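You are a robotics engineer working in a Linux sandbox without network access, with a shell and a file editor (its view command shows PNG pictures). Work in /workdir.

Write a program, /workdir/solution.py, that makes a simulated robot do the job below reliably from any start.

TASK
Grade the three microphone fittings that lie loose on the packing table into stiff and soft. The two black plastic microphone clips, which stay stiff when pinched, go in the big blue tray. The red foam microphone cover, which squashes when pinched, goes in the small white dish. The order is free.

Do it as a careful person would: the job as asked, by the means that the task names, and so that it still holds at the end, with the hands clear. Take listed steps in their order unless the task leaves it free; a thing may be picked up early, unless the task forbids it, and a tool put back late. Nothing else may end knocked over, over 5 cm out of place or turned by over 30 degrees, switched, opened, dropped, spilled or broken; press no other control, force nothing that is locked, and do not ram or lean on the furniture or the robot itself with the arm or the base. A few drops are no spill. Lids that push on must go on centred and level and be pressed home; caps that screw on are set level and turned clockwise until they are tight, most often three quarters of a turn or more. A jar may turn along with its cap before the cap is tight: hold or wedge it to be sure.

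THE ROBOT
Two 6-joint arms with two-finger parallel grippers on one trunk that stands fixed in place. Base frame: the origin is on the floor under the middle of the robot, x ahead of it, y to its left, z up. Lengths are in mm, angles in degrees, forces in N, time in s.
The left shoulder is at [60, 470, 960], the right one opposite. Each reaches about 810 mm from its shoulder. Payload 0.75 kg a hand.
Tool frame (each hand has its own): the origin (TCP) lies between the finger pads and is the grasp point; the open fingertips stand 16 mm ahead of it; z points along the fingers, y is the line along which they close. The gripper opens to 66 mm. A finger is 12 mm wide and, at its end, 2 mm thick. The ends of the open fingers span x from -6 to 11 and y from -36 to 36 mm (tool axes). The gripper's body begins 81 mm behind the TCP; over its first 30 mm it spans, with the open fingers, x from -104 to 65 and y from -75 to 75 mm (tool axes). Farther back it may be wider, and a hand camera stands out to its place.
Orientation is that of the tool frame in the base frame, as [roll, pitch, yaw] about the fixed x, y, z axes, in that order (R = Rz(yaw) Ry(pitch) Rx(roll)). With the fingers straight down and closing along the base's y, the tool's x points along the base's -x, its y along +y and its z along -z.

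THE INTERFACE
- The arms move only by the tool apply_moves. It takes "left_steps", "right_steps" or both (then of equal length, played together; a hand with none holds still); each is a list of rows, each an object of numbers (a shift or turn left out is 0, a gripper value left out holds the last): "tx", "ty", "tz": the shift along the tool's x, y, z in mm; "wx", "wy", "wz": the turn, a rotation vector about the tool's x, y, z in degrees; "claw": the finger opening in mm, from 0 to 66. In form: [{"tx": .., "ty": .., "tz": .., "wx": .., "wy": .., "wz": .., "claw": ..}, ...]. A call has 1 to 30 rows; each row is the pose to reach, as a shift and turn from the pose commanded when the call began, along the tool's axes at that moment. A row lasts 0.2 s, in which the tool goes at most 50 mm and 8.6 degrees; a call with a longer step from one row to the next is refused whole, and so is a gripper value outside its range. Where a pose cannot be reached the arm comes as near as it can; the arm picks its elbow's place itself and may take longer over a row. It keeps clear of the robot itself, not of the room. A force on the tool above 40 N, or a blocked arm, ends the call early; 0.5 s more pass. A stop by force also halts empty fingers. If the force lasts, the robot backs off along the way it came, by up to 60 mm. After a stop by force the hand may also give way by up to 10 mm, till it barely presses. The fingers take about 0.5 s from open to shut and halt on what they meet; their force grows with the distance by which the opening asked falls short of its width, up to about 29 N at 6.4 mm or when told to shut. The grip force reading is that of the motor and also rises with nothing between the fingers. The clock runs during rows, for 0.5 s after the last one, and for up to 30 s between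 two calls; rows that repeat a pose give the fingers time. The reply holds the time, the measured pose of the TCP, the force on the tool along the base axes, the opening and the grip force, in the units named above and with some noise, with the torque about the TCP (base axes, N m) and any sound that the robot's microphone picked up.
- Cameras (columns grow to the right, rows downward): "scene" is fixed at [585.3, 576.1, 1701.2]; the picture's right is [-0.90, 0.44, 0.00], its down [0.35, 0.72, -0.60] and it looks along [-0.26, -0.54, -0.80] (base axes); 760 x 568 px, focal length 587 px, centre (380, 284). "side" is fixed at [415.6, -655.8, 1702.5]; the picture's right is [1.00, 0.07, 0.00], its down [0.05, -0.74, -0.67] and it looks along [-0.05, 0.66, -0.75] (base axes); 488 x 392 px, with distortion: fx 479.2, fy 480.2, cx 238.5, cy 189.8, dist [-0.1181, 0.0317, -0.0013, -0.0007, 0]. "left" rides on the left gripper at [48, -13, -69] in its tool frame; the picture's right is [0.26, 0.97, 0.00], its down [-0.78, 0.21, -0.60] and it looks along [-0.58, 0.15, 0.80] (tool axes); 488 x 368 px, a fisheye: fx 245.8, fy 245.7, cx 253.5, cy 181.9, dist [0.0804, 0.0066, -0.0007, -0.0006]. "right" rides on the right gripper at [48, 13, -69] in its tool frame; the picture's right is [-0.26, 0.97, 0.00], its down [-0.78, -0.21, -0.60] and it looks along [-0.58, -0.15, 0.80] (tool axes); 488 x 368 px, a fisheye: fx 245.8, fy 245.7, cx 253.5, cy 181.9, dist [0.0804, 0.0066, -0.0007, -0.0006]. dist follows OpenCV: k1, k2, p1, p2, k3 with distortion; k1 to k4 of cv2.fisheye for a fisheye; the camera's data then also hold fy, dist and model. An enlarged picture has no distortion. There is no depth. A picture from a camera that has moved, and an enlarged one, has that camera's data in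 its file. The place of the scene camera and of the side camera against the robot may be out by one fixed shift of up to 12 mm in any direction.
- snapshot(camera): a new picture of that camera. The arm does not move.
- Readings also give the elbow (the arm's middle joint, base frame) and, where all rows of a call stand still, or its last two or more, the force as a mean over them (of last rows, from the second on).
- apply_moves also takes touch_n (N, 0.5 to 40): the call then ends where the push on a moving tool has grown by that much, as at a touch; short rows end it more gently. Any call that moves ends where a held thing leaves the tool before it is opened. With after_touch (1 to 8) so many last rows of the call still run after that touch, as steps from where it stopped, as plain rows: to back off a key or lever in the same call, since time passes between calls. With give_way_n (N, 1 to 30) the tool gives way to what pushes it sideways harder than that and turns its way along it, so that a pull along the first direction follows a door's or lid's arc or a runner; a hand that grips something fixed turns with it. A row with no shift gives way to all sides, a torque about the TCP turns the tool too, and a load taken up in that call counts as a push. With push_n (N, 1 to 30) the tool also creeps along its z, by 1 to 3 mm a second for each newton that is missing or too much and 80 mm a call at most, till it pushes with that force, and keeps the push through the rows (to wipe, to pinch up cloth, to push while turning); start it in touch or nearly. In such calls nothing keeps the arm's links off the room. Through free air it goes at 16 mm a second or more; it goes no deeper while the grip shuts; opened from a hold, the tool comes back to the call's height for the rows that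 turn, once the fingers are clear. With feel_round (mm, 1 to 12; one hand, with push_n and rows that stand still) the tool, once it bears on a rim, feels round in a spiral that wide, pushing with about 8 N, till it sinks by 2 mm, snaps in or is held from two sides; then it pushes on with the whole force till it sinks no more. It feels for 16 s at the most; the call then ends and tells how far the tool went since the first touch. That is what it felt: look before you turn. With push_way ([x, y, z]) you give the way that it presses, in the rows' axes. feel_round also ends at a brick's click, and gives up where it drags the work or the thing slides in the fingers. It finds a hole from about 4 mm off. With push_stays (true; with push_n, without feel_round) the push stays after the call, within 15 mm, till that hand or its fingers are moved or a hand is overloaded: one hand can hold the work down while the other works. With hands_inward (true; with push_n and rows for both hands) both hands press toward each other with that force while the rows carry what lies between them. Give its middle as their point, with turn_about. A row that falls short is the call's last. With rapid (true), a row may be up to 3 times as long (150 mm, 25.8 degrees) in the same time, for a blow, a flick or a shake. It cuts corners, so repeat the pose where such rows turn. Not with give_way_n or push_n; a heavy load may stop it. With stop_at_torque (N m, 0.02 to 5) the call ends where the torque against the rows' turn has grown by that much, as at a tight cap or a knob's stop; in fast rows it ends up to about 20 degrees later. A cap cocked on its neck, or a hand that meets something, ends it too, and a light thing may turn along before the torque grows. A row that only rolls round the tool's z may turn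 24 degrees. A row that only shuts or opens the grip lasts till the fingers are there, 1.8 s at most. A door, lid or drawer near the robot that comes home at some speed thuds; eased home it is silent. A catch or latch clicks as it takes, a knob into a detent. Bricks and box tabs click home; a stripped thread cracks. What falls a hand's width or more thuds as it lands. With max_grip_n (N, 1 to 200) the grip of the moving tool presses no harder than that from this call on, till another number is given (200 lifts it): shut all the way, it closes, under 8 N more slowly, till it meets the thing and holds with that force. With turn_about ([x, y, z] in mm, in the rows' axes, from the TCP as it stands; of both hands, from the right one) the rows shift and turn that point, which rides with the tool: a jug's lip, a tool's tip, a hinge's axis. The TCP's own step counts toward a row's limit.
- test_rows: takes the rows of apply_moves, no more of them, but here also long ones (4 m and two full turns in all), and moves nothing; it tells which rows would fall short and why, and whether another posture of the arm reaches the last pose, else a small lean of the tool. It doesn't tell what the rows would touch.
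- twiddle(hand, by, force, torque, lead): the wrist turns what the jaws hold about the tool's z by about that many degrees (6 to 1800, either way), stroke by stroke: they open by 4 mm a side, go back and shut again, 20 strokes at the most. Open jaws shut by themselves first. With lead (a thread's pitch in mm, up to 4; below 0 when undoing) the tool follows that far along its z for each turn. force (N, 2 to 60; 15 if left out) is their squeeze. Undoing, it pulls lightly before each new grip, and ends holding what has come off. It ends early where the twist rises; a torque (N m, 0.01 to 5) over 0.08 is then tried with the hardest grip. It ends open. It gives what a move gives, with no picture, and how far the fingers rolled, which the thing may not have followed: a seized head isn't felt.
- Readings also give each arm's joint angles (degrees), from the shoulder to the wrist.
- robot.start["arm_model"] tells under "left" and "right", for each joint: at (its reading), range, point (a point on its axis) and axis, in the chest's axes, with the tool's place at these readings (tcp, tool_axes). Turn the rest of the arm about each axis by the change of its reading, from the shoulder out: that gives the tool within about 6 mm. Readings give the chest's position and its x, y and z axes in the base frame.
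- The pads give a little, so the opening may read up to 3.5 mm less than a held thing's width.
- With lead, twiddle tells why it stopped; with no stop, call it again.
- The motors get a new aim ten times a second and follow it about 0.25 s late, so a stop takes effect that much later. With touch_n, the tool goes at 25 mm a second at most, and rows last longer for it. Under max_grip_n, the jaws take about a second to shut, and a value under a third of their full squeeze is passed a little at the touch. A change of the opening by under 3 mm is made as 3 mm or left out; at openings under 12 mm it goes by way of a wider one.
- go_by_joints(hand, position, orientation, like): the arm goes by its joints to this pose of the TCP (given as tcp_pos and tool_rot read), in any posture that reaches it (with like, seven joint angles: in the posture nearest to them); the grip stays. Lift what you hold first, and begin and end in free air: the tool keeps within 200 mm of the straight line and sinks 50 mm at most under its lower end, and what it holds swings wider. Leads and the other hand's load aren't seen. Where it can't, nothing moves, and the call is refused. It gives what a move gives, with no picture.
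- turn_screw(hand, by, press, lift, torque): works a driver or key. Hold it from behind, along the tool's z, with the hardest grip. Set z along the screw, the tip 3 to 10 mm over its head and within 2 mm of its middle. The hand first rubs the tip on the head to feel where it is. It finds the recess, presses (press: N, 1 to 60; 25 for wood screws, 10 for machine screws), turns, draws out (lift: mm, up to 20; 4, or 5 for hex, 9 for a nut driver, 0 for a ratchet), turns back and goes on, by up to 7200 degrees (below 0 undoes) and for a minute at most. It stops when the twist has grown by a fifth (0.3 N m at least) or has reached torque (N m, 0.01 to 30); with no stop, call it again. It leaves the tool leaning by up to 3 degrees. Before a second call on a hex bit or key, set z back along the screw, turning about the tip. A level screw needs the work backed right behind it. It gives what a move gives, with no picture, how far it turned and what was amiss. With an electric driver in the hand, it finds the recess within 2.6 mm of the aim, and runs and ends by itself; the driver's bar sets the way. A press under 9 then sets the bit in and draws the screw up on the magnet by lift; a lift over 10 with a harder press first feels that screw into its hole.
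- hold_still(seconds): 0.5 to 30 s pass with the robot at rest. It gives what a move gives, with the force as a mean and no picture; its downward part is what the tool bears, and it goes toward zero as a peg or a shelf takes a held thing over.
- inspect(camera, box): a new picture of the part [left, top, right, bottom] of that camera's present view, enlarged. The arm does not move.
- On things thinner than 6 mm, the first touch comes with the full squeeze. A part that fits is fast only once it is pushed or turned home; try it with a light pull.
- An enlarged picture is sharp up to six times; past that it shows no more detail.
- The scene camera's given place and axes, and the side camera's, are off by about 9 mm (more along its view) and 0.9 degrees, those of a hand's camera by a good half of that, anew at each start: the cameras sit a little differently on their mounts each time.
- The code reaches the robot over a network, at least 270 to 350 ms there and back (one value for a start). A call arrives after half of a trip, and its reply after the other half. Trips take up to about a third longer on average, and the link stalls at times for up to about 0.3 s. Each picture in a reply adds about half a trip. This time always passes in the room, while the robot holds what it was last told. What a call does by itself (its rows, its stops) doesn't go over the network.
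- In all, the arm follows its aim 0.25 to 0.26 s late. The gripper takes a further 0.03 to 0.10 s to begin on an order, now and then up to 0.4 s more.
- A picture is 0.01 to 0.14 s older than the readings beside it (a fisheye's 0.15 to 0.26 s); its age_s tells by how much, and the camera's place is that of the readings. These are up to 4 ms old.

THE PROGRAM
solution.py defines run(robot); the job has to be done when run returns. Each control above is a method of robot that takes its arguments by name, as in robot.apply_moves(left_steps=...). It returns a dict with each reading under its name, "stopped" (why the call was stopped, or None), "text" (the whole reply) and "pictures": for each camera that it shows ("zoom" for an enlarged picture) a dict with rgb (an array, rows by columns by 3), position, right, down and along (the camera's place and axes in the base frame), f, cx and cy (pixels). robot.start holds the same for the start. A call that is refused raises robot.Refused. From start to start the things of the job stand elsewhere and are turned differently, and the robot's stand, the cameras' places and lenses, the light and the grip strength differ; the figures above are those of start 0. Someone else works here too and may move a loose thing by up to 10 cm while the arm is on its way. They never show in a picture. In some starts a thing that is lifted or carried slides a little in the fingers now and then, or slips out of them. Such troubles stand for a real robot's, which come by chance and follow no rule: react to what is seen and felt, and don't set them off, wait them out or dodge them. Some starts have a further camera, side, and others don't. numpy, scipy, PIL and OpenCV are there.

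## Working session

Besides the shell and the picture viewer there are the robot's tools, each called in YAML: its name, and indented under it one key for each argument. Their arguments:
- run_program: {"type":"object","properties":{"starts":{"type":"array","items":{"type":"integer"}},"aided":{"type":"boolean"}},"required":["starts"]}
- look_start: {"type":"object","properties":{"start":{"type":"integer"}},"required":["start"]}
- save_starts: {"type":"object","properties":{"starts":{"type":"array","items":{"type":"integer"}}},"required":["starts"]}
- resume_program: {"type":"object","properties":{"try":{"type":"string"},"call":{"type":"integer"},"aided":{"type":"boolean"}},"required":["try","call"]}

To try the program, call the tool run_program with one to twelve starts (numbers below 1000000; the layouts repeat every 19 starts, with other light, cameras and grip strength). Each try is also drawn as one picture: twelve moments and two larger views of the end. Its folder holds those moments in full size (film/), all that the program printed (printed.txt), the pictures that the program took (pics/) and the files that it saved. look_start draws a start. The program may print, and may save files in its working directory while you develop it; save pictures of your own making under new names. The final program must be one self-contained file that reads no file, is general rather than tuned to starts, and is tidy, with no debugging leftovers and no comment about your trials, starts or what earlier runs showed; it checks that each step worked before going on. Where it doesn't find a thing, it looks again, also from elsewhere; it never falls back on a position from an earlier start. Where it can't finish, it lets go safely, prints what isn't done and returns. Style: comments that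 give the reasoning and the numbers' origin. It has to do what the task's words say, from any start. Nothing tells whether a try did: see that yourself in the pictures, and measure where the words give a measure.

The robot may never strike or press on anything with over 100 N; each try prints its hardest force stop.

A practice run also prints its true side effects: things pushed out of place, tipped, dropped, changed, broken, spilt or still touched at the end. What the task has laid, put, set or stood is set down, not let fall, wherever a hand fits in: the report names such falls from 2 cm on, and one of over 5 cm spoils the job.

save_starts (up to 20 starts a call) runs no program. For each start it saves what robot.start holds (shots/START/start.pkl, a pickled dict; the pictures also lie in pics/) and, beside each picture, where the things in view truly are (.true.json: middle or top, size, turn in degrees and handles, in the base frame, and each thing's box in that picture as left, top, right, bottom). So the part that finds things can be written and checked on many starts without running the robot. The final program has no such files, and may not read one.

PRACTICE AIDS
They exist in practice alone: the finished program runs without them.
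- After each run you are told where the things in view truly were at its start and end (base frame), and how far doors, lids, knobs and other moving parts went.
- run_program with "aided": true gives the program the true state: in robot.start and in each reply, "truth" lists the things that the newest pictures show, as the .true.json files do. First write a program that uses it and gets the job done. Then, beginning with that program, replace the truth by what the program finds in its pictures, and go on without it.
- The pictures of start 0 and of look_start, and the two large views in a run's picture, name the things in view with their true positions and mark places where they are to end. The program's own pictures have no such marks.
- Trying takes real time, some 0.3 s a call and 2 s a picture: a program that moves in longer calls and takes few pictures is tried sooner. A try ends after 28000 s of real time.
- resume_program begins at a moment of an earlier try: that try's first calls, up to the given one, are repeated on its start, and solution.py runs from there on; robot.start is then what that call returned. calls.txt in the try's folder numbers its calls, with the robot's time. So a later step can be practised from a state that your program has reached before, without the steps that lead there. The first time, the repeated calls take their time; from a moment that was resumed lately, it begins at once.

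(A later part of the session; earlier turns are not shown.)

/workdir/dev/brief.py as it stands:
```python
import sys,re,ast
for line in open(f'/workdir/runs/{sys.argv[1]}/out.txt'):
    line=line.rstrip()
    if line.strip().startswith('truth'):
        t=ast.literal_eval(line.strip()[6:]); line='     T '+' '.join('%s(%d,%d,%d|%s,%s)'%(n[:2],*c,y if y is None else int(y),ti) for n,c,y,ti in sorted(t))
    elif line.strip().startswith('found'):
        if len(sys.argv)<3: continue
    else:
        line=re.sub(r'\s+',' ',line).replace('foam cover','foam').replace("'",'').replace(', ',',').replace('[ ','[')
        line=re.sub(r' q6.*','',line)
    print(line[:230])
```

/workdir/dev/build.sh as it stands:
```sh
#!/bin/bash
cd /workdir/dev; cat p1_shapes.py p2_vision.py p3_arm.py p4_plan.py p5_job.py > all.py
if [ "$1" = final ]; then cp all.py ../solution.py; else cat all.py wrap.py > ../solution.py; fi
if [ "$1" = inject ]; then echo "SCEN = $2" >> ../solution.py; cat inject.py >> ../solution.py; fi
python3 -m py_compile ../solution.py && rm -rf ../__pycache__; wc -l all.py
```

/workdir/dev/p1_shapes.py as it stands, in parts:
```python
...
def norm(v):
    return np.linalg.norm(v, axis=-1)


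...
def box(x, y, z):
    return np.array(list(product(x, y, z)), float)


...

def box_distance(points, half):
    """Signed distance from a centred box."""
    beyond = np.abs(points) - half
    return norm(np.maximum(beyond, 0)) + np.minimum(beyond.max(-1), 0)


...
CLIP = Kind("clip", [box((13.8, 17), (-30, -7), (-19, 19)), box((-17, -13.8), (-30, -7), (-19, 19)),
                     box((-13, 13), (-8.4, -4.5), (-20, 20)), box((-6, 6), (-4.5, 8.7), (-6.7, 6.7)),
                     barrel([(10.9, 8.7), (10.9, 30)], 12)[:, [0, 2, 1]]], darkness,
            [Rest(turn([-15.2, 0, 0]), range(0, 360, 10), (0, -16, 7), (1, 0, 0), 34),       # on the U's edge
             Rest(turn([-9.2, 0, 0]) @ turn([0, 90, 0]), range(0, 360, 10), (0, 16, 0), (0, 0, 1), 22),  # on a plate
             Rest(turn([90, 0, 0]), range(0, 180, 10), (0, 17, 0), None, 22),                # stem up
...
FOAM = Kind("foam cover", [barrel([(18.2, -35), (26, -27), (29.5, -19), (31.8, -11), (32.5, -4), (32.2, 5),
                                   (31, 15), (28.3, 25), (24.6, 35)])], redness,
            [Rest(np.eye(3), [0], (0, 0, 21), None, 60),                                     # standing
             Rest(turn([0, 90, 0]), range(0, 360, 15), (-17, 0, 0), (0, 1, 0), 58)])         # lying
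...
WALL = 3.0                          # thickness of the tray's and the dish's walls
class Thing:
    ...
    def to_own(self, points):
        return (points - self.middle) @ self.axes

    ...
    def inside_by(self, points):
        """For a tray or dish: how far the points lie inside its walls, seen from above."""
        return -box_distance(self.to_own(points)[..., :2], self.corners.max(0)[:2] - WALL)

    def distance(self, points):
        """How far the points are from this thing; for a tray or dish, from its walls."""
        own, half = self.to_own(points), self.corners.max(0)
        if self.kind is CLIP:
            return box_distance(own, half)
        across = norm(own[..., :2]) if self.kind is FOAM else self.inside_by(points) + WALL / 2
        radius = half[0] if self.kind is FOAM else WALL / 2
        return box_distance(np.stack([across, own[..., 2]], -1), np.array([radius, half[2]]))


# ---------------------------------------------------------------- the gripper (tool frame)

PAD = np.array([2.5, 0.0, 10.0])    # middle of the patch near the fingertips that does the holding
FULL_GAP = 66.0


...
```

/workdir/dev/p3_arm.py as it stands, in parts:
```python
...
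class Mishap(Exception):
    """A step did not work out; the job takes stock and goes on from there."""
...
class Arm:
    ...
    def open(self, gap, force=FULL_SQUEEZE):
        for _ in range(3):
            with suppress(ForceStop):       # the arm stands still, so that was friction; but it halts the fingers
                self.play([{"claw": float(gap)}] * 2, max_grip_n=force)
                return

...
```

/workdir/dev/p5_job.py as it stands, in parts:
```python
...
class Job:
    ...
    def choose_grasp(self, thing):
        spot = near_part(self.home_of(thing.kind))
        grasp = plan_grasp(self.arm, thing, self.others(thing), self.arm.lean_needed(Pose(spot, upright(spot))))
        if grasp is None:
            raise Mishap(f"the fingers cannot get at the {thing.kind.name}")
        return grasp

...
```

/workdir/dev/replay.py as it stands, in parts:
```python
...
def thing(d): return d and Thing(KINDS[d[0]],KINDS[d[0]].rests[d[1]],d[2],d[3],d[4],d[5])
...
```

```bash
cd /workdir/dev; python3 brief.py 011_start52 | grep -v "^ glide" | sed -n '38,140p' | cut -c1-200; for s in 40 43; do echo $s; grep PRINT ../runs/011_start$s/out.txt; done
```

```text
 grasp [426 222 926 0 0 -19] roll 0 twist 15 room 12
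LOOK 9 call 34 err [4.9 -1.3 1.8] (463.9,-121.3,88,1.0,0.07) (419.1,361.3,88,0.53) [(clip,0,314.7,132.9,-63,0.92),(foam,0,423.6,223.2,-9,0.94),(clip,0,486.6,228.0,169,0.8)]
     T fo(422,226,895|None,None) mi(312,139,878|-62,15) mi(483,233,878|171,15) ou(470,-110,885|90,0) pi(420,360,867|90,0)
 grasp [426 222 926 0 0 -19] roll 0 twist 15 room 12
 call 36 ({claw: 0.0},{max_grip_n: 8.0}) gap 7.6 F 6.9 {}
PRINT The foam,60 mm wide,pinches to 8 mm: soft.
== place call 36
 release [422 361 929 0 0 -17] (foam,0,419.1,361.3,-6,0.0) tilt 0 room 12
LOOK 10 call 40 err [4.9 -1.3 1.8] (463.9,-121.3,88,1.0,0.02) (419.1,361.3,88,0.53) [(clip,0,314.7,132.9,-63,0.92),(clip,0,486.6,228.0,169,0.8)]
     T fo(418,359,959|None,None) mi(312,139,878|-62,15) mi(483,233,878|171,15) pi(420,360,867|90,0)
 release [422 361 929 0 0 -17] (foam,0,419.1,361.3,-6,0.0) tilt 0 room 12
== set_down call 40
 call 44 ({claw: 66.0},{max_grip_n: 200}) gap 65.9 F 0.1 {}
 call 47 ({claw: 66.0},{max_grip_n: 200}) gap 65.9 F 0.1 {}
== check_home call 47
LOOK 11 call 49 err [4.9 -1.3 1.8] (463.9,-121.3,88,1.0,0.13) (417.9,361.6,90,0.38) [(clip,0,314.7,132.9,-63,0.92),(clip,0,486.6,228.0,169,0.8),(foam,0,415.9,362.0,1,0.97)]
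     T fo(417,361,898|None,None) mi(312,139,878|-62,15) mi(483,233,878|171,15) pi(420,360,867|90,0)
== pick call 49
 grasp [303 127 900 5 -11 27] roll 0 twist 81 room 12
LOOK 12 call 51 err [3.9 -1.3 1.8] (463.9,-121.3,88,1.0,0.13) (417.9,361.6,90,0.38) [(clip,0,486.6,228.0,169,0.8),(foam,0,415.9,362.0,1,0.97),(clip,0,318.1,133.6,-65,0.88)]
     T fo(417,361,898|None,None) mi(312,139,878|-62,15) mi(483,233,878|171,15) ou(470,-110,885|90,0) pi(420,360,867|90,0)
 grasp [305 128 900 7 -14 25] roll 0 twist 80 room 12
 call 53 ({claw: 50.0},{max_grip_n: 200}) gap 50.0 F 0.0 {}
LOOK 13 call 54 err [2.8 -1.3 1.8] (463.9,-121.3,88,1.0,0.11) (417.9,361.6,90,0.38) [(clip,0,486.6,228.0,169,0.8),(foam,0,415.9,362.0,1,0.97),(clip,0,317.2,135.0,-65,0.88)]
     T fo(417,361,898|None,None) mi(312,139,878|-62,15) mi(483,233,878|171,15) ou(470,-110,885|90,0) pi(420,360,867|90,0)
 grasp [305 129 900 7 -14 25] roll 0 twist 80 room 12
 call 56 ({claw: 0.0},{max_grip_n: 200}) gap 32.9 F 23.9 {}
PRINT The clip,34 mm wide,pinches to 33 mm: stiff.
== place call 56
 release [468 -18 902 -19 -4 -85] (clip,0,470.5,-32.8,-175,0.0) tilt 4 room 11
PRINT INJECT drop clip
 call 61 ({claw: 66.0},{max_grip_n: 200}) gap 65.9 F 0.1 {}
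 call 62 ({claw: 0.0},{max_grip_n: 200}) gap 0.0 F 17.8 {}
 empty gap 0.0
PRINT Trying again,as it fell.
== recover call 62
 call 63 ({claw: 0.0},{max_grip_n: 200}) gap 0.0 F 17.0 {}
 call 64 ({claw: 66.0},{max_grip_n: 200}) gap 65.6 F 0.0 {}
LOOK 14 call 66 err [2.2 -0.8 1.1] (471.0,-117.1,88,0.98,0.66) (417.9,361.6,90,0.38) [(foam,0,415.9,362.0,1,0.97),(clip,0,494.9,229.8,170,0.97),(clip,2,376.4,63.8,148,0.7)]
     T fo(417,361,898|None,None) mi(372,68,890|-30,90) mi(483,233,878|171,15) ou(470,-110,885|90,0) pi(420,360,867|90,0)
== pick call 66
 grasp [497 244 900 -16 3 -100] roll 0 twist -73 room 12
LOOK 15 call 68 err [7.4 -0.8 1.1] (471.0,-117.1,88,0.98,1.0) (417.9,361.6,90,0.38) [(foam,0,415.9,362.0,1,0.97),(clip,2,376.4,63.8,148,0.7),(clip,0,481.2,231.4,169,0.88)]
     T fo(417,361,898|None,None) mi(372,68,890|-30,90) mi(483,233,878|171,15) ou(470,-110,885|90,0) pi(420,360,867|90,0)
 grasp [484 245 900 -16 3 -101] roll 0 twist -73 room 12
 call 70 ({claw: 50.0},{max_grip_n: 200}) gap 49.7 F 0.1 {}
LOOK 16 call 71 err [5.7 -0.8 1.1] (471.0,-117.1,88,0.98,1.0) (417.9,361.6,90,0.38) [(foam,0,415.9,362.0,1,0.97),(clip,2,376.4,63.8,148,0.7),(clip,0,481.1,230.1,169,0.94)]
     T fo(417,361,898|None,None) mi(372,68,890|-30,90) mi(483,233,878|171,15) ou(470,-110,885|90,0) pi(420,360,867|90,0)
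 grasp [484 244 900 -16 3 -101] roll 0 twist -73 room 12
 call 73 ({claw: 0.0},{max_grip_n: 200}) gap 32.9 F 23.9 {}
PRINT The clip,34 mm wide,pinches to 33 mm: stiff.
== place call 73
 release [486 -18 902 -22 -6 -85] (clip,0,488.9,-33.7,-174,0.0) tilt 8 room 12
PRINT INJECT drop clip
 call 77 ({claw: 66.0},{max_grip_n: 200}) gap 65.9 F 0.0 {}
 call 78 ({claw: 0.0},{max_grip_n: 200}) gap 0.0 F 16.6 {}
 empty gap 0.0
PRINT Trying again,as it fell.
== recover call 78
 call 79 ({claw: 0.0},{max_grip_n: 200}) gap 0.0 F 16.8 {}
 call 81 ({claw: 66.0},{max_grip_n: 200}) gap 65.9 F 0.0 {}
LOOK 17 call 83 err [5.7 -0.8 1.1] (471.0,-117.1,88,0.98,0.21) (417.9,361.6,90,0.38) [(foam,0,415.9,362.0,1,0.97),(clip,0,501.3,228.0,165,0.95),(clip,0,369.1,72.3,140,0.66)]
     T fo(417,361,898|None,None) mi(372,68,890|-30,90) mi(498,229,878|166,15) ou(470,-110,885|90,0) pi(420,360,867|90,0)
== pick call 83
 grasp [378 83 900 12 -10 50] roll 0 twist 101 room 12
LOOK 18 call 85 err [4.9 -0.9 1. ] (467.6,-117.2,88,0.95,0.16) (417.9,361.6,90,0.38) [(foam,0,415.9,362.0,1,0.97),(clip,0,501.3,228.0,165,0.95),(clip,2,376.5,66.0,147,0.61)]
     T fo(417,361,898|None,None) mi(372,68,890|-30,90) mi(498,229,878|166,15) ou(470,-110,885|90,0) pi(420,360,867|90,0)
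 grasp [376 66 917 10 -13 38] roll 0 twist 90 room 12
LOOK 19 call 87 err [5.3 -0.8 1. ] (467.6,-117.2,88,0.95,0.13) (417.9,361.6,90,0.38) [(foam,0,415.9,362.0,1,0.97),(clip,0,501.3,228.0,165,0.95),(clip,2,378.1,65.7,147,0.55)]
     T fo(417,361,898|None,None) mi(372,68,890|-30,90) mi(498,229,878|166,15) ou(470,-110,885|90,0) pi(420,360,867|90,0)
 grasp [378 65 917 10 -13 38] roll 0 twist 90 room 12
 call 89 ({claw: 38.0},{max_grip_n: 200}) gap 38.1 F 0.0 {}
LOOK 20 call 90 err [2. -0.8 1. ] (467.6,-117.2,88,0.95,0.11) (417.9,361.6,90,0.38) [(foam,0,415.9,362.0,1,0.97),(clip,0,501.3,228.0,165,0.95),(clip,2,375.1,64.4,147,0.63)]
     T fo(417,361,898|None,None) mi(372,68,890|-30,90) mi(498,229,878|166,15) ou(470,-110,885|90,0) pi(420,360,867|90,0)
 grasp [375 65 917 7 -9 38] roll 0 twist 90 room 12
 call 92 ({claw: 0.0},{max_grip_n: 200}) gap 20.2 F 23.8 {}
PRINT The clip,22 mm wide,pinches to 20 mm: stiff.
== place call 92
 release [481 -12 923 -16 -12 -54] (clip,2,482.5,-15.1,55,0.0) tilt 8 room 12
LOOK 21 call 97 err [2.7 -0.1 1.2] (472.9,-116.5,89,0.95,0.31) (417.9,361.6,90,0.38) [(foam,0,415.9,362.0,1,0.97),(clip,0,501.3,228.0,165,0.95)]
     T fo(417,361,898|None,None) mi(486,-12,955|-125,103) mi(498,229,878|166,15) ou(470,-110,885|90,0)
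 release [480 -16 923 -16 -12 -54] (clip,2,482.0,-18.7,55,0.0) tilt 8 room 12
== set_down call 97
 call 100 ({claw: 32.0},{max_grip_n: 200}) gap 32.4 F 0.0 {}
 call 103 ({claw: 66.0},{max_grip_n: 200}) gap 65.9 F 0.1 {}
== check_home call 103
LOOK 22 call 105 err [3.7 -1.6 2. ] (468.1,-117.6,89,0.99,0.69) (417.9,361.6,90,0.38) [(foam,0,415.9,362.0,1,0.97),(clip,0,501.3,228.0,165,0.95),(clip,2,488.3,-30.4,54,0.82)]
     T fo(417,361,898|None,None) mi(485,-19,893|-124,90) mi(498,229,878|166,15) ou(470,-110,885|90,0) pi(420,360,867|90,0)
== pick call 105
 grasp [505 241 900 -15 4 -105] roll 0 twist -78 room 12
LOOK 23 call 108 err [6.6 -1.6 2. ] (468.1,-117.6,89,0.99,1.0) (417.9,361.6,90,0.38) [(foam,0,415.9,362.0,1,0.97),(clip,2,488.3,-30.4,54,0.82),(clip,0,493.8,226.0,164,0.84)]
     T fo(417,361,898|None,None) mi(485,-19,893|-124,90) mi(498,229,878|166,15) ou(470,-110,885|90,0) pi(420,360,867|90,0)
 grasp [498 239 900 -15 5 -106] roll 0 twist -79 room 12
 call 110 ({claw: 50.0},{max_grip_n: 200}) gap 50.0 F 0.0 {}
LOOK 24 call 111 err [5.7 -1.6 2. ] (468.1,-117.6,89,0.99,1.0) (417.9,361.6,90,0.38) [(foam,0,415.9,362.0,1,0.97),(clip,2,488.3,-30.4,54,0.82),(clip,0,495.1,225.3,164,0.91)]
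     T fo(417,361,898|None,None) mi(485,-19,893|-124,90) mi(498,229,878|166,15) ou(470,-110,885|90,0) pi(420,360,867|90,0)
 grasp [499 239 900 -15 4 -106] roll 0 twist -78 room 12
 call 113 ({claw: 0.0},{max_grip_n: 200}) gap 32.9 F 24.0 {}
PRINT The clip,34 mm wide,pinches to 33 mm: stiff.
== place call 113
 release [418 -31 903 -13 -9 -55] (clip,0,425.7,-41.9,-145,0.0) tilt 0 room 12
LOOK 25 call 118 err [2.9 -1.1 2.5] (467.3,-116.7,88,1.0,0.51) (417.9,361.6,90,0.38) [(foam,0,415.9,362.0,1,0.97),(clip,2,487.5,-29.6,54,0.0)]
     T fo(417,361,898|None,None) mi(424,-39,967|-143,12) mi(485,-19,893|-124,90) ou(470,-110,885|90,0) pi(420,360,867|90,0)
40
PRINT The foam cover, 60 mm wide, pinches to 8 mm: soft.
PRINT INJECT drop foam
PRINT Trying again, as it fell.
PRINT The foam cover, 58 mm wide, pinches to 22 mm: soft.
PRINT The clip, 34 mm wide, pinches to 33 mm: stiff.
PRINT INJECT drop clip
PRINT Trying again, as it fell.
PRINT The clip, 34 mm wide, pinches to 33 mm: stiff.
PRINT INJECT drop clip
PRINT Trying again, as it fell.
PRINT The clip, 34 mm wide, pinches to 33 mm: stiff.
PRINT The clip, 34 mm wide, pinches to 33 mm: stiff.
PRINT Done: 1 of 1 foam cover(s) in the white dish.
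PRINT Done: 2 of 2 clip(s) in the blue tray.
43
PRINT The foam cover, 60 mm wide, pinches to 6 mm: soft.
PRINT INJECT drop foam
PRINT Trying again, as it fell.
PRINT The foam cover, 60 mm wide, pinches to 25 mm: soft.
PRINT The clip, 34 mm wide, pinches to 33 mm: stiff.
PRINT INJECT drop clip
PRINT Trying again, as it fell.
PRINT The clip, 34 mm wide, pinches to 33 mm: stiff.
PRINT INJECT drop clip
PRINT Trying again, as it fell.
PRINT The clip, 34 mm wide, pinches to 33 mm: stiff.
PRINT The clip, 22 mm wide, pinches to 21 mm: stiff.
PRINT Done: 1 of 1 foam cover(s) in the white dish.
PRINT Done: 2 of 2 clip(s) in the blue tray.
```

```bash
cd /workdir/dev; cat evalplan.py; python3 evalplan.py > /tmp/plan_before.txt; python3 - <<'EOF'
import re
s=open('p1_shapes.py').read()
old=s[s.index('    def distance(self, points):'):s.index('# ---------------------------------------------------------------- the gripper')]
new='''    def distance(self, points):
        """How far the points are from this thing. Of a tray or dish, the walls count and all that lies behind them
        as seen from the first point, so that two fingers cannot take a wall between them."""
        own, half = self.to_own(points), self.corners.max(0)
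        if self.kind is CLIP:
            return box_distance(own, half)
        if self.kind is FOAM:
            across = norm(own[..., :2]) - half[0]
        else:
            inward = self.inside_by(points) + WALL / 2
            across = inward * np.sign(inward[..., :1]) - WALL / 2
        return box_distance(np.stack([across, own[..., 2] - half[2]], -1) + 1000, 1000)


'''
s=s.replace(old,new)
s=s.replace('''def box_distance(points, half):
    """Signed distance from a centred box."""
    beyond = np.abs(points) - half
    return norm(np.maximum(beyond, 0)) + np.minimum(beyond.max(-1), 0)
''','''def box_distance(beyond):
    """Signed distance from a box, given how far the points lie beyond its faces along each axis."""
    return norm(np.maximum(beyond, 0)) + np.minimum(beyond.max(-1), 0)
''')
s=s.replace("return -box_distance(self.to_own(points)[..., :2], self.corners.max(0)[:2] - WALL)","return -box_distance((np.abs(self.to_own(points)) - self.corners.max(0) + WALL)[..., :2])")
s=s.replace("return box_distance(own, half)","return box_distance(np.abs(own) - half)")
s=s.replace("-1) + 1000, 1000)","-1))")
s=s.replace("range(0, 360, 10), (0, 16, 0), (0, 0, 1), 22),  # on a plate","range(0, 360, 10), (-6, -10, 0), (0, 0, 1), 39),  # on a plate")
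open('p1_shapes.py','w').write(s)
s=open('p5_job.py').read()
s=s.replace('''        if grasp is None:
            raise Mishap(f"the fingers cannot get at''','''        if grasp is None:
            self.fittings.remove(thing)     # it may have been misjudged, so it is looked for anew
            raise Mishap(f"the fingers cannot get at''')
open('p5_job.py','w').write(s)
EOF
grep -n box_distance p*.py; ./build.sh; python3 evalplan.py > /tmp/plan_after.txt; diff /tmp/plan_before.txt /tmp/plan_after.txt; tail -25 /tmp/plan_after.txt
```

```text
import pickle,json,glob,sys,time
exec(open('all.py').read());exec('def truth'+open('evalfix.py').read().split("def truth")[1].split("if __name__")[0])
class R: pass
for i in range(19):
    T=truth(i);r=R();r.start=pickle.load(open(f'../shots/{i}/start.pkl','rb'));j=Job(r)
    mk=lambda k,t:Thing(k,k.rests[0],*t['centre'][:2],t.get('yaw',0))
    j.tray,j.dish=mk(TRAY,T['tray'][0]),mk(DISH,T['dish'][0]);j.fittings=[mk(FOAM,T['foam'][0])]+[mk(CLIP,t) for t in T['clip'][:2]]
    o=[];t0=time.time()
    for t in list(j.fittings):
        g=j.choose_grasp(t);j.fittings.remove(t);j.grasp=g;rel=j.choose_release()
        rg=room_left(g.pose.tcp+gripper_points(g.gap)@g.pose.axes.T,j.others());rr=room_left(rel.pose.tcp+gripper_points(g.release_gap)@rel.pose.axes.T,j.others())
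        n=to_numbers(g.pose);m=to_numbers(rel.pose)
        o.append('G l%2.0f r%3.0f tw%4.0f rm%2.0f > (%3.0f,%4.0f) l%2.0f t%2.0f tw%3.0f rm%2.0f'%(norm(n[3:5]),turn_vector(g.square.T@g.pose.axes)[0],n[5]-azimuth(n),rg,m[0],m[1],norm(m[3:5]),np.degrees(np.arccos(min(1,(rel.pose.axes@g.square.T)[2,2]))),m[5]-azimuth(m),rr))
        j.fittings.append(rel.thing);j.grasp=None
    print('%2d'%i,' | '.join(o[1:]),'|',o[0][:23],'%.0fs'%(time.time()-t0),np.round(r.start['pictures']['scene']['position']).astype(int))
p1_shapes.py:59:def box_distance(beyond):
p1_shapes.py:145:        return -box_distance((np.abs(self.to_own(points)) - self.corners.max(0) + WALL)[..., :2])
p1_shapes.py:152:            return box_distance(np.abs(own) - half)
p1_shapes.py:158:        return box_distance(np.stack([across, own[..., 2] - half[2]], -1))
1203 all.py
5c5
<  4 G l24 r  0 tw  47 rm12 > (492, -72) l36 t12 tw-21 rm10 | G l32 r -3 tw -70 rm12 > (424, -81) l32 t 0 tw -0 rm12 | G l 0 r  0 tw  30 rm12  2s [ 492  530 1736]
---
>  4 G l24 r  0 tw  47 rm12 > (492, -72) l36 t12 tw-21 rm10 | G l32 r -3 tw -70 rm12 > (424, -81) l32 t 0 tw -0 rm12 | G l 0 r  0 tw  30 rm12  3s [ 492  530 1736]
8c8
<  7 G l32 r  0 tw  65 rm12 > (539, -71) l48 t16 tw-21 rm10 | G l36 r 18 tw  82 rm12 > (470, -74) l32 t 0 tw-15 rm10 | G l 0 r  0 tw  30 rm12  2s [ 569 -564 1644]
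---
>  7 G l32 r  0 tw  65 rm12 > (532, -68) l44 t12 tw-20 rm 7 | G l36 r 18 tw  82 rm12 > (470, -74) l32 t 0 tw-15 rm10 | G l 0 r  0 tw  30 rm12  3s [ 569 -564 1644]
12c12
< 11 G l32 r  0 tw  63 rm12 > (521,-112) l52 t20 tw 15 rm11 | G l44 r  0 tw -47 rm12 > (477, -89) l44 t 0 tw-30 rm 9 | G l 0 r  0 tw  30 rm12  4s [ 344 -629 1584]
---
> 11 G l32 r  0 tw  63 rm12 > (521,-112) l52 t20 tw 15 rm11 | G l44 r  0 tw -47 rm12 > (493,-162) l63 t20 tw-15 rm 5 | G l 0 r  0 tw  30 rm12  7s [ 344 -629 1584]
 0 G l12 r  0 tw  -3 rm12 > (413, -85) l24 t12 tw  3 rm12 | G l12 r  0 tw  50 rm12 > (441, -27) l16 t 4 tw -2 rm12 | G l 0 r  0 tw  30 rm12  2s [ 585  576 1701]
 1 G l 0 r  0 tw   8 rm12 > (481,  42) l 8 t 8 tw-36 rm12 | G l 0 r  0 tw   8 rm12 > (419,  23) l 0 t 0 tw -0 rm12 | G l 0 r  0 tw  30 rm12  3s [ 556 -550 1788]
 2 G l12 r  0 tw -59 rm12 > (478,  -6) l19 t 8 tw-36 rm12 | G l12 r  0 tw  60 rm12 > (416, -33) l12 t 0 tw  1 rm12 | G l 0 r  0 tw  30 rm12  2s [ 648 -526 1584]
 3 G l12 r  0 tw   7 rm12 > (478,  -6) l19 t 8 tw-36 rm12 | G l12 r  0 tw 100 rm12 > (416, -33) l12 t 0 tw  1 rm12 | G l 0 r  0 tw  30 rm12  2s [ 193  777 1523]
 4 G l24 r  0 tw  47 rm12 > (492, -72) l36 t12 tw-21 rm10 | G l32 r -3 tw -70 rm12 > (424, -81) l32 t 0 tw -0 rm12 | G l 0 r  0 tw  30 rm12  3s [ 492  530 1736]
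 5 G l24 r  0 tw  34 rm12 > (492, -77) l36 t12 tw -5 rm12 | G l24 r  0 tw  58 rm12 > (421, -81) l24 t 0 tw  0 rm12 | G l 0 r  0 tw  30 rm12  2s [ 505 -568 1642]
 6 G l20 r  0 tw   1 rm12 > (466, -79) l32 t12 tw  3 rm12 | G l20 r  0 tw  24 rm12 > (495, -21) l24 t 4 tw-17 rm12 | G l 0 r  0 tw  30 rm12  2s [ 468 -428 1734]
 7 G l32 r  0 tw  65 rm12 > (532, -68) l44 t12 tw-20 rm 7 | G l36 r 18 tw  82 rm12 > (470, -74) l32 t 0 tw-15 rm10 | G l 0 r  0 tw  30 rm12  3s [ 569 -564 1644]
 8 G l12 r  0 tw  11 rm12 > (478,  -6) l19 t 8 tw-36 rm12 | G l12 r  0 tw  46 rm12 > (418, -25) l12 t 0 tw -0 rm12 | G l 0 r  0 tw  30 rm12  2s [ 559  578 1709]
 9 G l12 r  0 tw 119 rm12 > (444,-115) l36 t24 tw  0 rm12 | G l34 r 12 tw  80 rm12 > (411, -74) l32 t 0 tw-45 rm12 | G l 0 r  0 tw  30 rm12  3s [ 583 -744 1942]
10 G l24 r  0 tw -48 rm12 > (492, -77) l36 t12 tw -5 rm12 | G l24 r  0 tw  34 rm12 > (421, -81) l24 t 0 tw  0 rm12 | G l 0 r  0 tw  30 rm12  2s [ 398  546 1733]
11 G l32 r  0 tw  63 rm12 > (521,-112) l52 t20 tw 15 rm11 | G l44 r  0 tw -47 rm12 > (493,-162) l63 t20 tw-15 rm 5 | G l 0 r  0 tw  30 rm12  7s [ 344 -629 1584]
12 G l12 r  0 tw  39 rm12 > (478,  -6) l19 t 8 tw-36 rm12 | G l12 r  0 tw  77 rm12 > (418, -25) l12 t 0 tw -0 rm12 | G l 0 r  0 tw  30 rm12  2s [ 334  791 1537]
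13 G l24 r  0 tw   2 rm12 > (492, -72) l36 t12 tw-21 rm10 | G l24 r  0 tw  36 rm12 > (421, -77) l24 t 0 tw -0 rm12 | G l 0 r  0 tw  30 rm12  2s [ 684 -370 1738]
14 G l12 r  0 tw  83 rm12 > (478,  -6) l19 t 8 tw-36 rm12 | G l12 r  0 tw -71 rm12 > (418, -25) l12 t 0 tw -0 rm12 | G l 0 r  0 tw  30 rm12  2s [ 645  792 1458]
15 G l24 r  0 tw  -8 rm12 > (492, -77) l36 t12 tw -5 rm12 | G l26 r  9 tw  84 rm10 > (421, -77) l24 t 0 tw -0 rm12 | G l 0 r  0 tw  30 rm12  2s [ 506  656 1630]
16 G l21 r  6 tw  75 rm10 > (479, -31) l28 t12 tw-122 rm12 | G l12 r  0 tw  22 rm12 > (414,  -8) l12 t 0 tw-31 rm10 | G l 0 r  0 tw  30 rm12  2s [ 199 1104 1676]
17 G l12 r  0 tw  49 rm12 > (413, -85) l24 t12 tw  3 rm12 | G l24 r -3 tw -68 rm12 > (443, -28) l24 t 0 tw -2 rm12 | G l 0 r  0 tw  30 rm12  2s [ 578  784 1498]
18 G l12 r  0 tw   5 rm12 > (478,  -6) l19 t 8 tw-36 rm12 | G l12 r  0 tw  70 rm12 > (418, -25) l12 t 0 tw -0 rm12 | G l 0 r  0 tw  30 rm12  2s [ 470  700 1633]
```

```bash
cd /workdir/dev; python3 - <<'EOF'
s=open('p1_shapes.py').read()
old=s[s.index('    def distance(self, points):'):s.index('# ---------------------------------------------------------------- the gripper')]
new='''    def distance(self, points):
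        """How far the points are from this thing; for a tray or dish, from its walls."""
        own, half = self.to_own(points), self.corners.max(0)
        if self.kind is CLIP:
            return box_distance(np.abs(own) - half)
        if self.kind is FOAM:
            across = norm(own[..., :2]) - half[0]
        else:   # a wall is made 24 mm thicker on the side away from the first point, so that no pinch takes it in
            inward = self.inside_by(points) + WALL / 2
            across = np.abs(inward * np.sign(inward[..., :1]) + 12) - 12 - WALL / 2
        return box_distance(np.stack([across, own[..., 2] - half[2]], -1))


'''
s=s.replace(old,new)
open('p1_shapes.py','w').write(s)
EOF
./build.sh; python3 evalplan.py > /tmp/plan_after.txt; diff <(cut -c1-150 /tmp/plan_before.txt | sed 's/ [0-9]*s .*//') <(cut -c1-150 /tmp/plan_after.txt| sed 's/ [0-9]*s .*//'); ./build.sh inject "['move foam','late clip','move dish','move tray','move clip']"
```

```text
1202 all.py
8c8
<  7 G l32 r  0 tw  65 rm12 > (539, -71) l48 t16 tw-21 rm10 | G l36 r 18 tw  82 rm12 > (470, -74) l32 t 0 tw-15 rm10 | G l 0 r  0 tw  30 rm12 
---
>  7 G l32 r  0 tw  65 rm12 > (532, -68) l44 t12 tw-20 rm 7 | G l36 r 18 tw  82 rm12 > (470, -74) l32 t 0 tw-15 rm10 | G l 0 r  0 tw  30 rm12 
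12c12
< 11 G l32 r  0 tw  63 rm12 > (521,-112) l52 t20 tw 15 rm11 | G l44 r  0 tw -47 rm12 > (477, -89) l44 t 0 tw-30 rm 9 | G l 0 r  0 tw  30 rm12 
---
> 11 G l32 r  0 tw  63 rm12 > (521,-112) l52 t20 tw 15 rm11 | G l44 r  0 tw -47 rm12 > (476, -79) l47 t 4 tw-31 rm 4 | G l 0 r  0 tw  30 rm12 
1202 all.py
```

run_program:
  starts: [41,44,45,49]
  aided: true

```text
start 41: the program ran to its end; ended at 315 s after 145 calls; force stops 0; side effects: windscreen is still touched; picture: runs/012_start41/film.png
truly, at the start (base frame, mm): microphone clip middle [392.0, 131.0, 878.0], turned -129.0 degrees; outgoing mail tray top [470.0, -110.0, 863.0], turned 90.0 degrees; microphone clip middle [507.0, 187.0, 878.0], turned 159.0 degrees; foam windscreen middle [420.0, 220.0, 895.0]; pick dish top [420.0, 360.0, 863.0], turned 90.0 degrees; outgoing mail tray middle [470.0, -110.0, 885.0], turned 90.0 degrees; pick dish middle [420.0, 360.0, 867.0], turned 90.0 degrees; rubber stamp middle [415.0, -330.0, 896.0], turned -90.0 degrees; postal scale tare key middle [657.0, 80.0, 893.0], slid to -0.0 (shut 0.0, open 3.0)
truly, at the end (base frame, mm): microphone clip middle [392.0, 131.0, 878.0], turned -129.0 degrees; outgoing mail tray top [470.0, -110.0, 863.0], turned 90.0 degrees; microphone clip middle [507.0, 187.0, 878.0], turned 159.0 degrees; foam windscreen middle [309.0, 514.0, 1102.0]; pick dish top [420.0, 370.0, 863.0], turned 90.0 degrees; rubber stamp middle [415.0, -430.0, 896.0], turned -90.0 degrees; rubber stamp middle [415.0, -330.0, 896.0], turned -90.0 degrees; pick dish middle [420.0, 370.0, 867.0], turned 90.0 degrees; print transfer middle [385.0, 700.0, 860.0], its own corners [[335.0, 765.0, 860.0], [335.0, 635.0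, 860.0], [435.0, 635.0, 860.0], [435.0, 765.0, 860.0]], 100% lying open; sealer timer knob middle [556.0, 628.0, 885.0], turned to 0.0 degrees (shut 0.0, open 270.0); ink pad middle [585.0, -360.0, 868.0], turned -90.0 degrees; sealer arm middle [714.0, 610.0, 992.0], turned to -0.0 degrees (shut 0.0, open 22.0)
truly, parts that move: postal scale tare key slides from 0 (shut) to 3 (open) mm: -0 at the start, -0 to -0 on the way, -0 at the end; sealer timer knob turns from 0 (shut) to 270 (open) degrees: 0 at the start, 0 to 0 on the way, 0 at the end; sealer arm turns from 0 (shut) to 22 (open) degrees: -0 at the start, -0 to -0 on the way, -0 at the end; postal scale power key slides from 0 (shut) to 3 (open) mm: -0 at the start, -0 to -0 on the way, -0 at the end; postage print key slides from 0 (shut) to 3 (open) mm: -0 at the start, -0 to -0 on the way, -0 at the end; scale pan slides from 0 (shut) to 10 (open) mm: 0.6 at the start, 0.6 to 0.6 on the way, 0.6 at the end
INJECT move foam
Trying again, as the foam cover is no longer where it was.
The foam cover, 60 mm wide, pinches to 8 mm: soft.
INJECT move dish
INJECT move clip
Trying again, as the clip is no longer where it was.
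Trying again, as the clip is no longer where it was.
Not done: 0 of 1 foam cover(s) in the white dish.
Not done: 0 of 2 clip(s) in the blue tray.

start 44: the program ran to its end; ended at 512 s after 310 calls; force stops 18, the hardest at 40 N; side effects: none; picture: runs/012_start44/film.png
truly, at the start (base frame, mm): microphone clip middle [355.0, 101.0, 878.0], turned 40.0 degrees; outgoing mail tray top [520.0, -110.0, 863.0], turned 90.0 degrees; microphone clip middle [584.0, 157.0, 878.0], turned -97.0 degrees; foam windscreen middle [470.0, 220.0, 895.0]; pick dish top [470.0, 360.0, 863.0], turned 90.0 degrees; outgoing mail tray middle [520.0, -110.0, 885.0], turned 90.0 degrees; pick dish middle [470.0, 360.0, 867.0], turned 90.0 degrees; rubber stamp middle [465.0, -330.0, 896.0], turned -90.0 degrees
truly, at the end (base frame, mm): microphone clip middle [487.0, -7.0, 881.0], turned 26.0 degrees; outgoing mail tray top [540.0, -102.0, 863.0], turned 88.0 degrees; microphone clip middle [520.0, -81.0, 881.0], turned -158.0 degrees; foam windscreen middle [474.0, 361.0, 895.0]; pick dish top [470.0, 360.0, 863.0], turned 90.0 degrees; rubber stamp middle [465.0, -430.0, 896.0], turned -90.0 degrees; rubber stamp middle [465.0, -330.0, 896.0], turned -90.0 degrees; print transfer middle [435.0, 700.0, 860.0], its own corners [[385.0, 765.0, 860.0], [385.0, 635.0, 860.0], [485.0, 635.0, 860.0], [485.0, 765.0, 860.0]], 100% lying open; pick dish middle [470.0, 360.0, 867.0], turned 90.0 degrees; sealer timer knob middle [606.0, 628.0, 885.0], turned to 0.0 degrees (shut 0.0, open 270.0); ink pad middle [635.0, -360.0, 868.0], turned -90.0 degrees
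truly, parts that move: sealer timer knob turns from 0 (shut) to 270 (open) degrees: 0 at the start, 0 to 0 on the way, 0 at the end; postal scale tare key slides from 0 (shut) to 3 (open) mm: -0 at the start, -0 to -0 on the way, -0 at the end; postal scale power key slides from 0 (shut) to 3 (open) mm: -0 at the start, -0 to -0 on the way, -0 at the end; postage print key slides from 0 (shut) to 3 (open) mm: -0 at the start, -0 to -0 on the way, -0 at the end; scale pan slides from 0 (shut) to 10 (open) mm: 0.6 at the start, 0.6 to 0.6 on the way, 0.6 at the end; sealer arm turns from 0 (shut) to 22 (open) degrees: -0 at the start, -0 to -0 on the way, -0 at the end
e measured one.
Trying again, as the left hand was stopped in row 5 (left hand): the force on the tool passed its limit at 40 N (the readings are from after the stop); the commanded pose is now the measured one.
Trying again, as the left hand was stopped in row 5 (left hand): the force on the tool passed its limit at 40 N (the readings are from after the stop); the commanded pose is now the measured one.
Trying again, as the left hand was stopped in row 5 (left hand): the force on the tool passed its limit at 40 N (the readings are from after the stop); the commanded pose is now the measured one.
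Trying again, as the left hand was stopped in row 6 (left hand): the force on the tool passed its limit at 40 N (the readings are from after the stop); the commanded pose is now the measured one.
Trying again, as the left hand was stopped in row 6 (left hand): the force on the tool passed its limit at 40 N (the readings are from after the stop); the commanded pose is now the measured one.
Trying again, as the left hand was stopped in row 4 (left hand): the force on the tool passed its limit at 40 N (the readings are from after the stop); the commanded pose is now the measured one.
Trying again, as the left hand was stopped in row 4 (left hand): the force on the tool passed its limit at 40 N (the readings are from after the stop); the commanded pose is now the measured one.
Trying again, as the left hand was stopped in row 3 (left hand): the force on the tool passed its limit at 40 N (the readings are from after the stop); the commanded pose is now the measured one.
Trying again, as the left hand was stopped in row 4 (left hand): the force on the tool passed its limit at 40 N (the readings are from after the stop); the commanded pose is now the measured one.
Trying again, as the left hand was stopped in row 2 (left hand): the force on the tool passed its limit at 40 N (the readings are from after the stop); the commanded pose is now the measured one.
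Trying again, as the left hand was stopped in row 4 (left hand): the force on the tool passed its limit at 40 N (the readings are from after the stop); the commanded pose is now the measured one.
INJECT move foam
Trying again, as the foam cover is no longer where it was.
The foam cover, 60 mm wide, pinches to 7 mm: soft.
INJECT move dish
The clip, 34 mm wide, pinches to 33 mm: stiff.
The foam cover, 58 mm wide, pinches to 24 mm: soft.
Done: 1 of 1 foam cover(s) in the white dish.
Done: 2 of 2 clip(s) in the blue tray.

start 45: the program ran to its end; ended at 297 s after 152 calls; force stops 1, the hardest at 40 N; side effects: none; picture: runs/012_start45/film.png
truly, at the start (base frame, mm): microphone clip middle [446.0, 75.0, 878.0], turned 110.0 degrees; outgoing mail tray top [520.0, -160.0, 863.0], turned 90.0 degrees; microphone clip middle [595.0, 109.0, 878.0], turned -38.0 degrees; foam windscreen middle [470.0, 170.0, 895.0]; pick dish top [470.0, 310.0, 863.0], turned 90.0 degrees; pick dish middle [470.0, 310.0, 867.0], turned 90.0 degrees; outgoing mail tray middle [520.0, -160.0, 885.0], turned 90.0 degrees; rubber stamp middle [465.0, -380.0, 896.0], turned -90.0 degrees; postal scale power key middle [707.0, 190.0, 893.0], slid to -0.0 (shut 0.0, open 3.0)
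truly, at the end (base frame, mm): microphone clip middle [525.0, -60.0, 881.0], turned 26.0 degrees; outgoing mail tray top [520.0, -160.0, 863.0], turned 90.0 degrees; microphone clip middle [480.0, -102.0, 881.0], turned 18.0 degrees; foam windscreen middle [472.0, 310.0, 895.0]; pick dish top [470.0, 310.0, 863.0], turned 90.0 degrees; rubber stamp middle [465.0, -380.0, 896.0], turned -90.0 degrees; rubber stamp middle [465.0, -480.0, 896.0], turned -90.0 degrees; print transfer middle [435.0, 650.0, 860.0], its own corners [[385.0, 715.0, 860.0], [385.0, 585.0, 860.0], [485.0, 585.0, 860.0], [485.0, 715.0, 860.0]], 100% lying open; pick dish middle [470.0, 310.0, 867.0], turned 90.0 degrees; sealer timer knob middle [606.0, 578.0, 885.0], turned to 0.0 degrees (shut 0.0, open 270.0); ink pad middle [635.0, -410.0, 868.0], turned -90.0 degrees; outgoing mail tray middle [520.0, -160.0, 885.0], turned 90.0 degrees
truly, parts that move: postal scale power key slides from 0 (shut) to 3 (open) mm: -0 at the start, -0 to -0 on the way, -0 at the end; sealer timer knob turns from 0 (shut) to 270 (open) degrees: 0 at the start, 0 to 0 on the way, 0 at the end; postal scale tare key slides from 0 (shut) to 3 (open) mm: -0 at the start, -0 to -0 on the way, -0 at the end; postage print key slides from 0 (shut) to 3 (open) mm: -0 at the start, -0 to -0 on the way, -0 at the end; sealer arm turns from 0 (shut) to 22 (open) degrees: -0 at the start, -0 to -0 on the way, -0 at the end; scale pan slides from 0 (shut) to 10 (open) mm: 0.6 at the start, 0.6 to 0.6 on the way, 0.6 at the end
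INJECT move foam
The foam cover, 60 mm wide, pinches to 6 mm: soft.
INJECT move dish
The foam cover, 58 mm wide, pinches to 21 mm: soft.
INJECT move clip
Trying again, as the fingers cannot get at the clip.
INJECT late clip
Trying again, as the pinch on the clip ended at 0 mm.
Trying again, as the pinch on the clip ended at 0 mm.
The clip, 34 mm wide, pinches to 33 mm: stiff.
INJECT move tray
The clip, 34 mm wide, pinches to 33 mm: stiff.
Done: 1 of 1 foam cover(s) in the white dish.
Done: 2 of 2 clip(s) in the blue tray.

start 49: the program ran to its end; ended at 478 s after 267 calls; force stops 13, the hardest at 40 N; side effects: none; picture: runs/012_start49/film.png
truly, at the start (base frame, mm): microphone clip middle [442.0, 98.0, 878.0], turned -73.0 degrees; outgoing mail tray top [520.0, -160.0, 863.0], turned 90.0 degrees; microphone clip middle [574.0, 46.0, 878.0], turned 3.0 degrees; foam windscreen middle [470.0, 170.0, 895.0]; pick dish top [470.0, 310.0, 863.0], turned 90.0 degrees; pick dish middle [470.0, 310.0, 867.0], turned 90.0 degrees; outgoing mail tray middle [520.0, -160.0, 885.0], turned 90.0 degrees; rubber stamp middle [465.0, -380.0, 896.0], turned -90.0 degrees; postal scale power key middle [707.0, 190.0, 893.0], slid to -0.0 (shut 0.0, open 3.0)
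truly, at the end (base frame, mm): microphone clip middle [521.0, -168.0, 881.0], turned -144.0 degrees; outgoing mail tray top [527.0, -180.0, 863.0], turned 87.0 degrees; microphone clip middle [475.0, -79.0, 881.0], turned 4.0 degrees; foam windscreen middle [485.0, 272.0, 900.0]; pick dish top [470.0, 308.0, 863.0], turned 89.0 degrees; rubber stamp middle [465.0, -480.0, 896.0], turned -90.0 degrees; rubber stamp middle [465.0, -380.0, 896.0], turned -90.0 degrees; print transfer middle [435.0, 650.0, 860.0], its own corners [[385.0, 715.0, 860.0], [385.0, 585.0, 860.0], [485.0, 585.0, 860.0], [485.0, 715.0, 860.0]], 100% lying open; pick dish middle [470.0, 308.0, 867.0], turned 89.0 degrees; sealer timer knob middle [606.0, 578.0, 885.0], turned to 0.0 degrees (shut 0.0, open 270.0); ink pad middle [635.0, -410.0, 868.0], turned -90.0 degrees; outgoing mail tray middle [527.0, -180.0, 885.0], turned 87.0 degrees
truly, parts that move: postal scale power key slides from 0 (shut) to 3 (open) mm: -0 at the start, -0 to -0 on the way, -0 at the end; sealer timer knob turns from 0 (shut) to 270 (open) degrees: 0 at the start, 0 to 0 on the way, 0 at the end; postal scale tare key slides from 0 (shut) to 3 (open) mm: -0 at the start, -0 to -0 on the way, -0 at the end; postage print key slides from 0 (shut) to 3 (open) mm: -0 at the start, -0 to -0 on the way, -0 at the end; sealer arm turns from 0 (shut) to 22 (open) degrees: -0 at the start, -0 to -0 on the way, -0 at the end; scale pan slides from 0 (shut) to 10 (open) mm: 0.6 at the start, 0.6 to 0.6 on the way, 0.6 at the end
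again, as the pinch on the clip ended at 0 mm.
The clip, 34 mm wide, pinches to 33 mm: stiff.
INJECT move tray
Trying again, as the left hand was stopped in row 3 (left hand): the force on the tool passed its limit at 40 N (the readings are from after the stop); the commanded pose is now the measured one.
Trying again, as the left hand was stopped in row 6 (left hand): the force on the tool passed its limit at 40 N (the readings are from after the stop); the commanded pose is now the measured one.
Trying again, as the left hand was stopped in row 7 (left hand): the force on the tool passed its limit at 40 N (the readings are from after the stop); the commanded pose is now the measured one.
Trying again, as the left hand was stopped in row 5 (left hand): the force on the tool passed its limit at 40 N (the readings are from after the stop); the commanded pose is now the measured one.
Trying again, as the left hand was stopped in row 5 (left hand): the force on the tool passed its limit at 40 N (the readings are from after the stop); the commanded pose is now the measured one.
Trying again, as the left hand was stopped in row 6 (left hand): the force on the tool passed its limit at 40 N (the readings are from after the stop); the commanded pose is now the measured one.
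Trying again, as something is in the way of the clip.
Trying again, as the left hand was stopped in row 3 (left hand): the force on the tool passed its limit at 40 N (the readings are from after the stop); the commanded pose is now the measured one.
Trying again, as the left hand was stopped in row 3 (left hand): the force on the tool passed its limit at 40 N (the readings are from after the stop); the commanded pose is now the measured one.
Trying again, as the left hand was stopped in row 3 (left hand): the force on the tool passed its limit at 40 N (the readings are from after the stop); the commanded pose is now the measured one.
Trying again, as the left hand was stopped in row 2 (left hand): the force on the tool passed its limit at 40 N (the readings are from after the stop); the commanded pose is now the measured one.
The clip, 34 mm wide, pinches to 33 mm: stiff.
The clip, 34 mm wide, pinches to 34 mm: stiff.
Trying again, as the left hand was stopped in row 3 (left hand): the force on the tool passed its limit at 40 N (the readings are from after the stop); the commanded pose is now the measured one.
Done: 1 of 1 foam cover(s) in the white dish.
Done: 2 of 2 clip(s) in the blue tray.
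```

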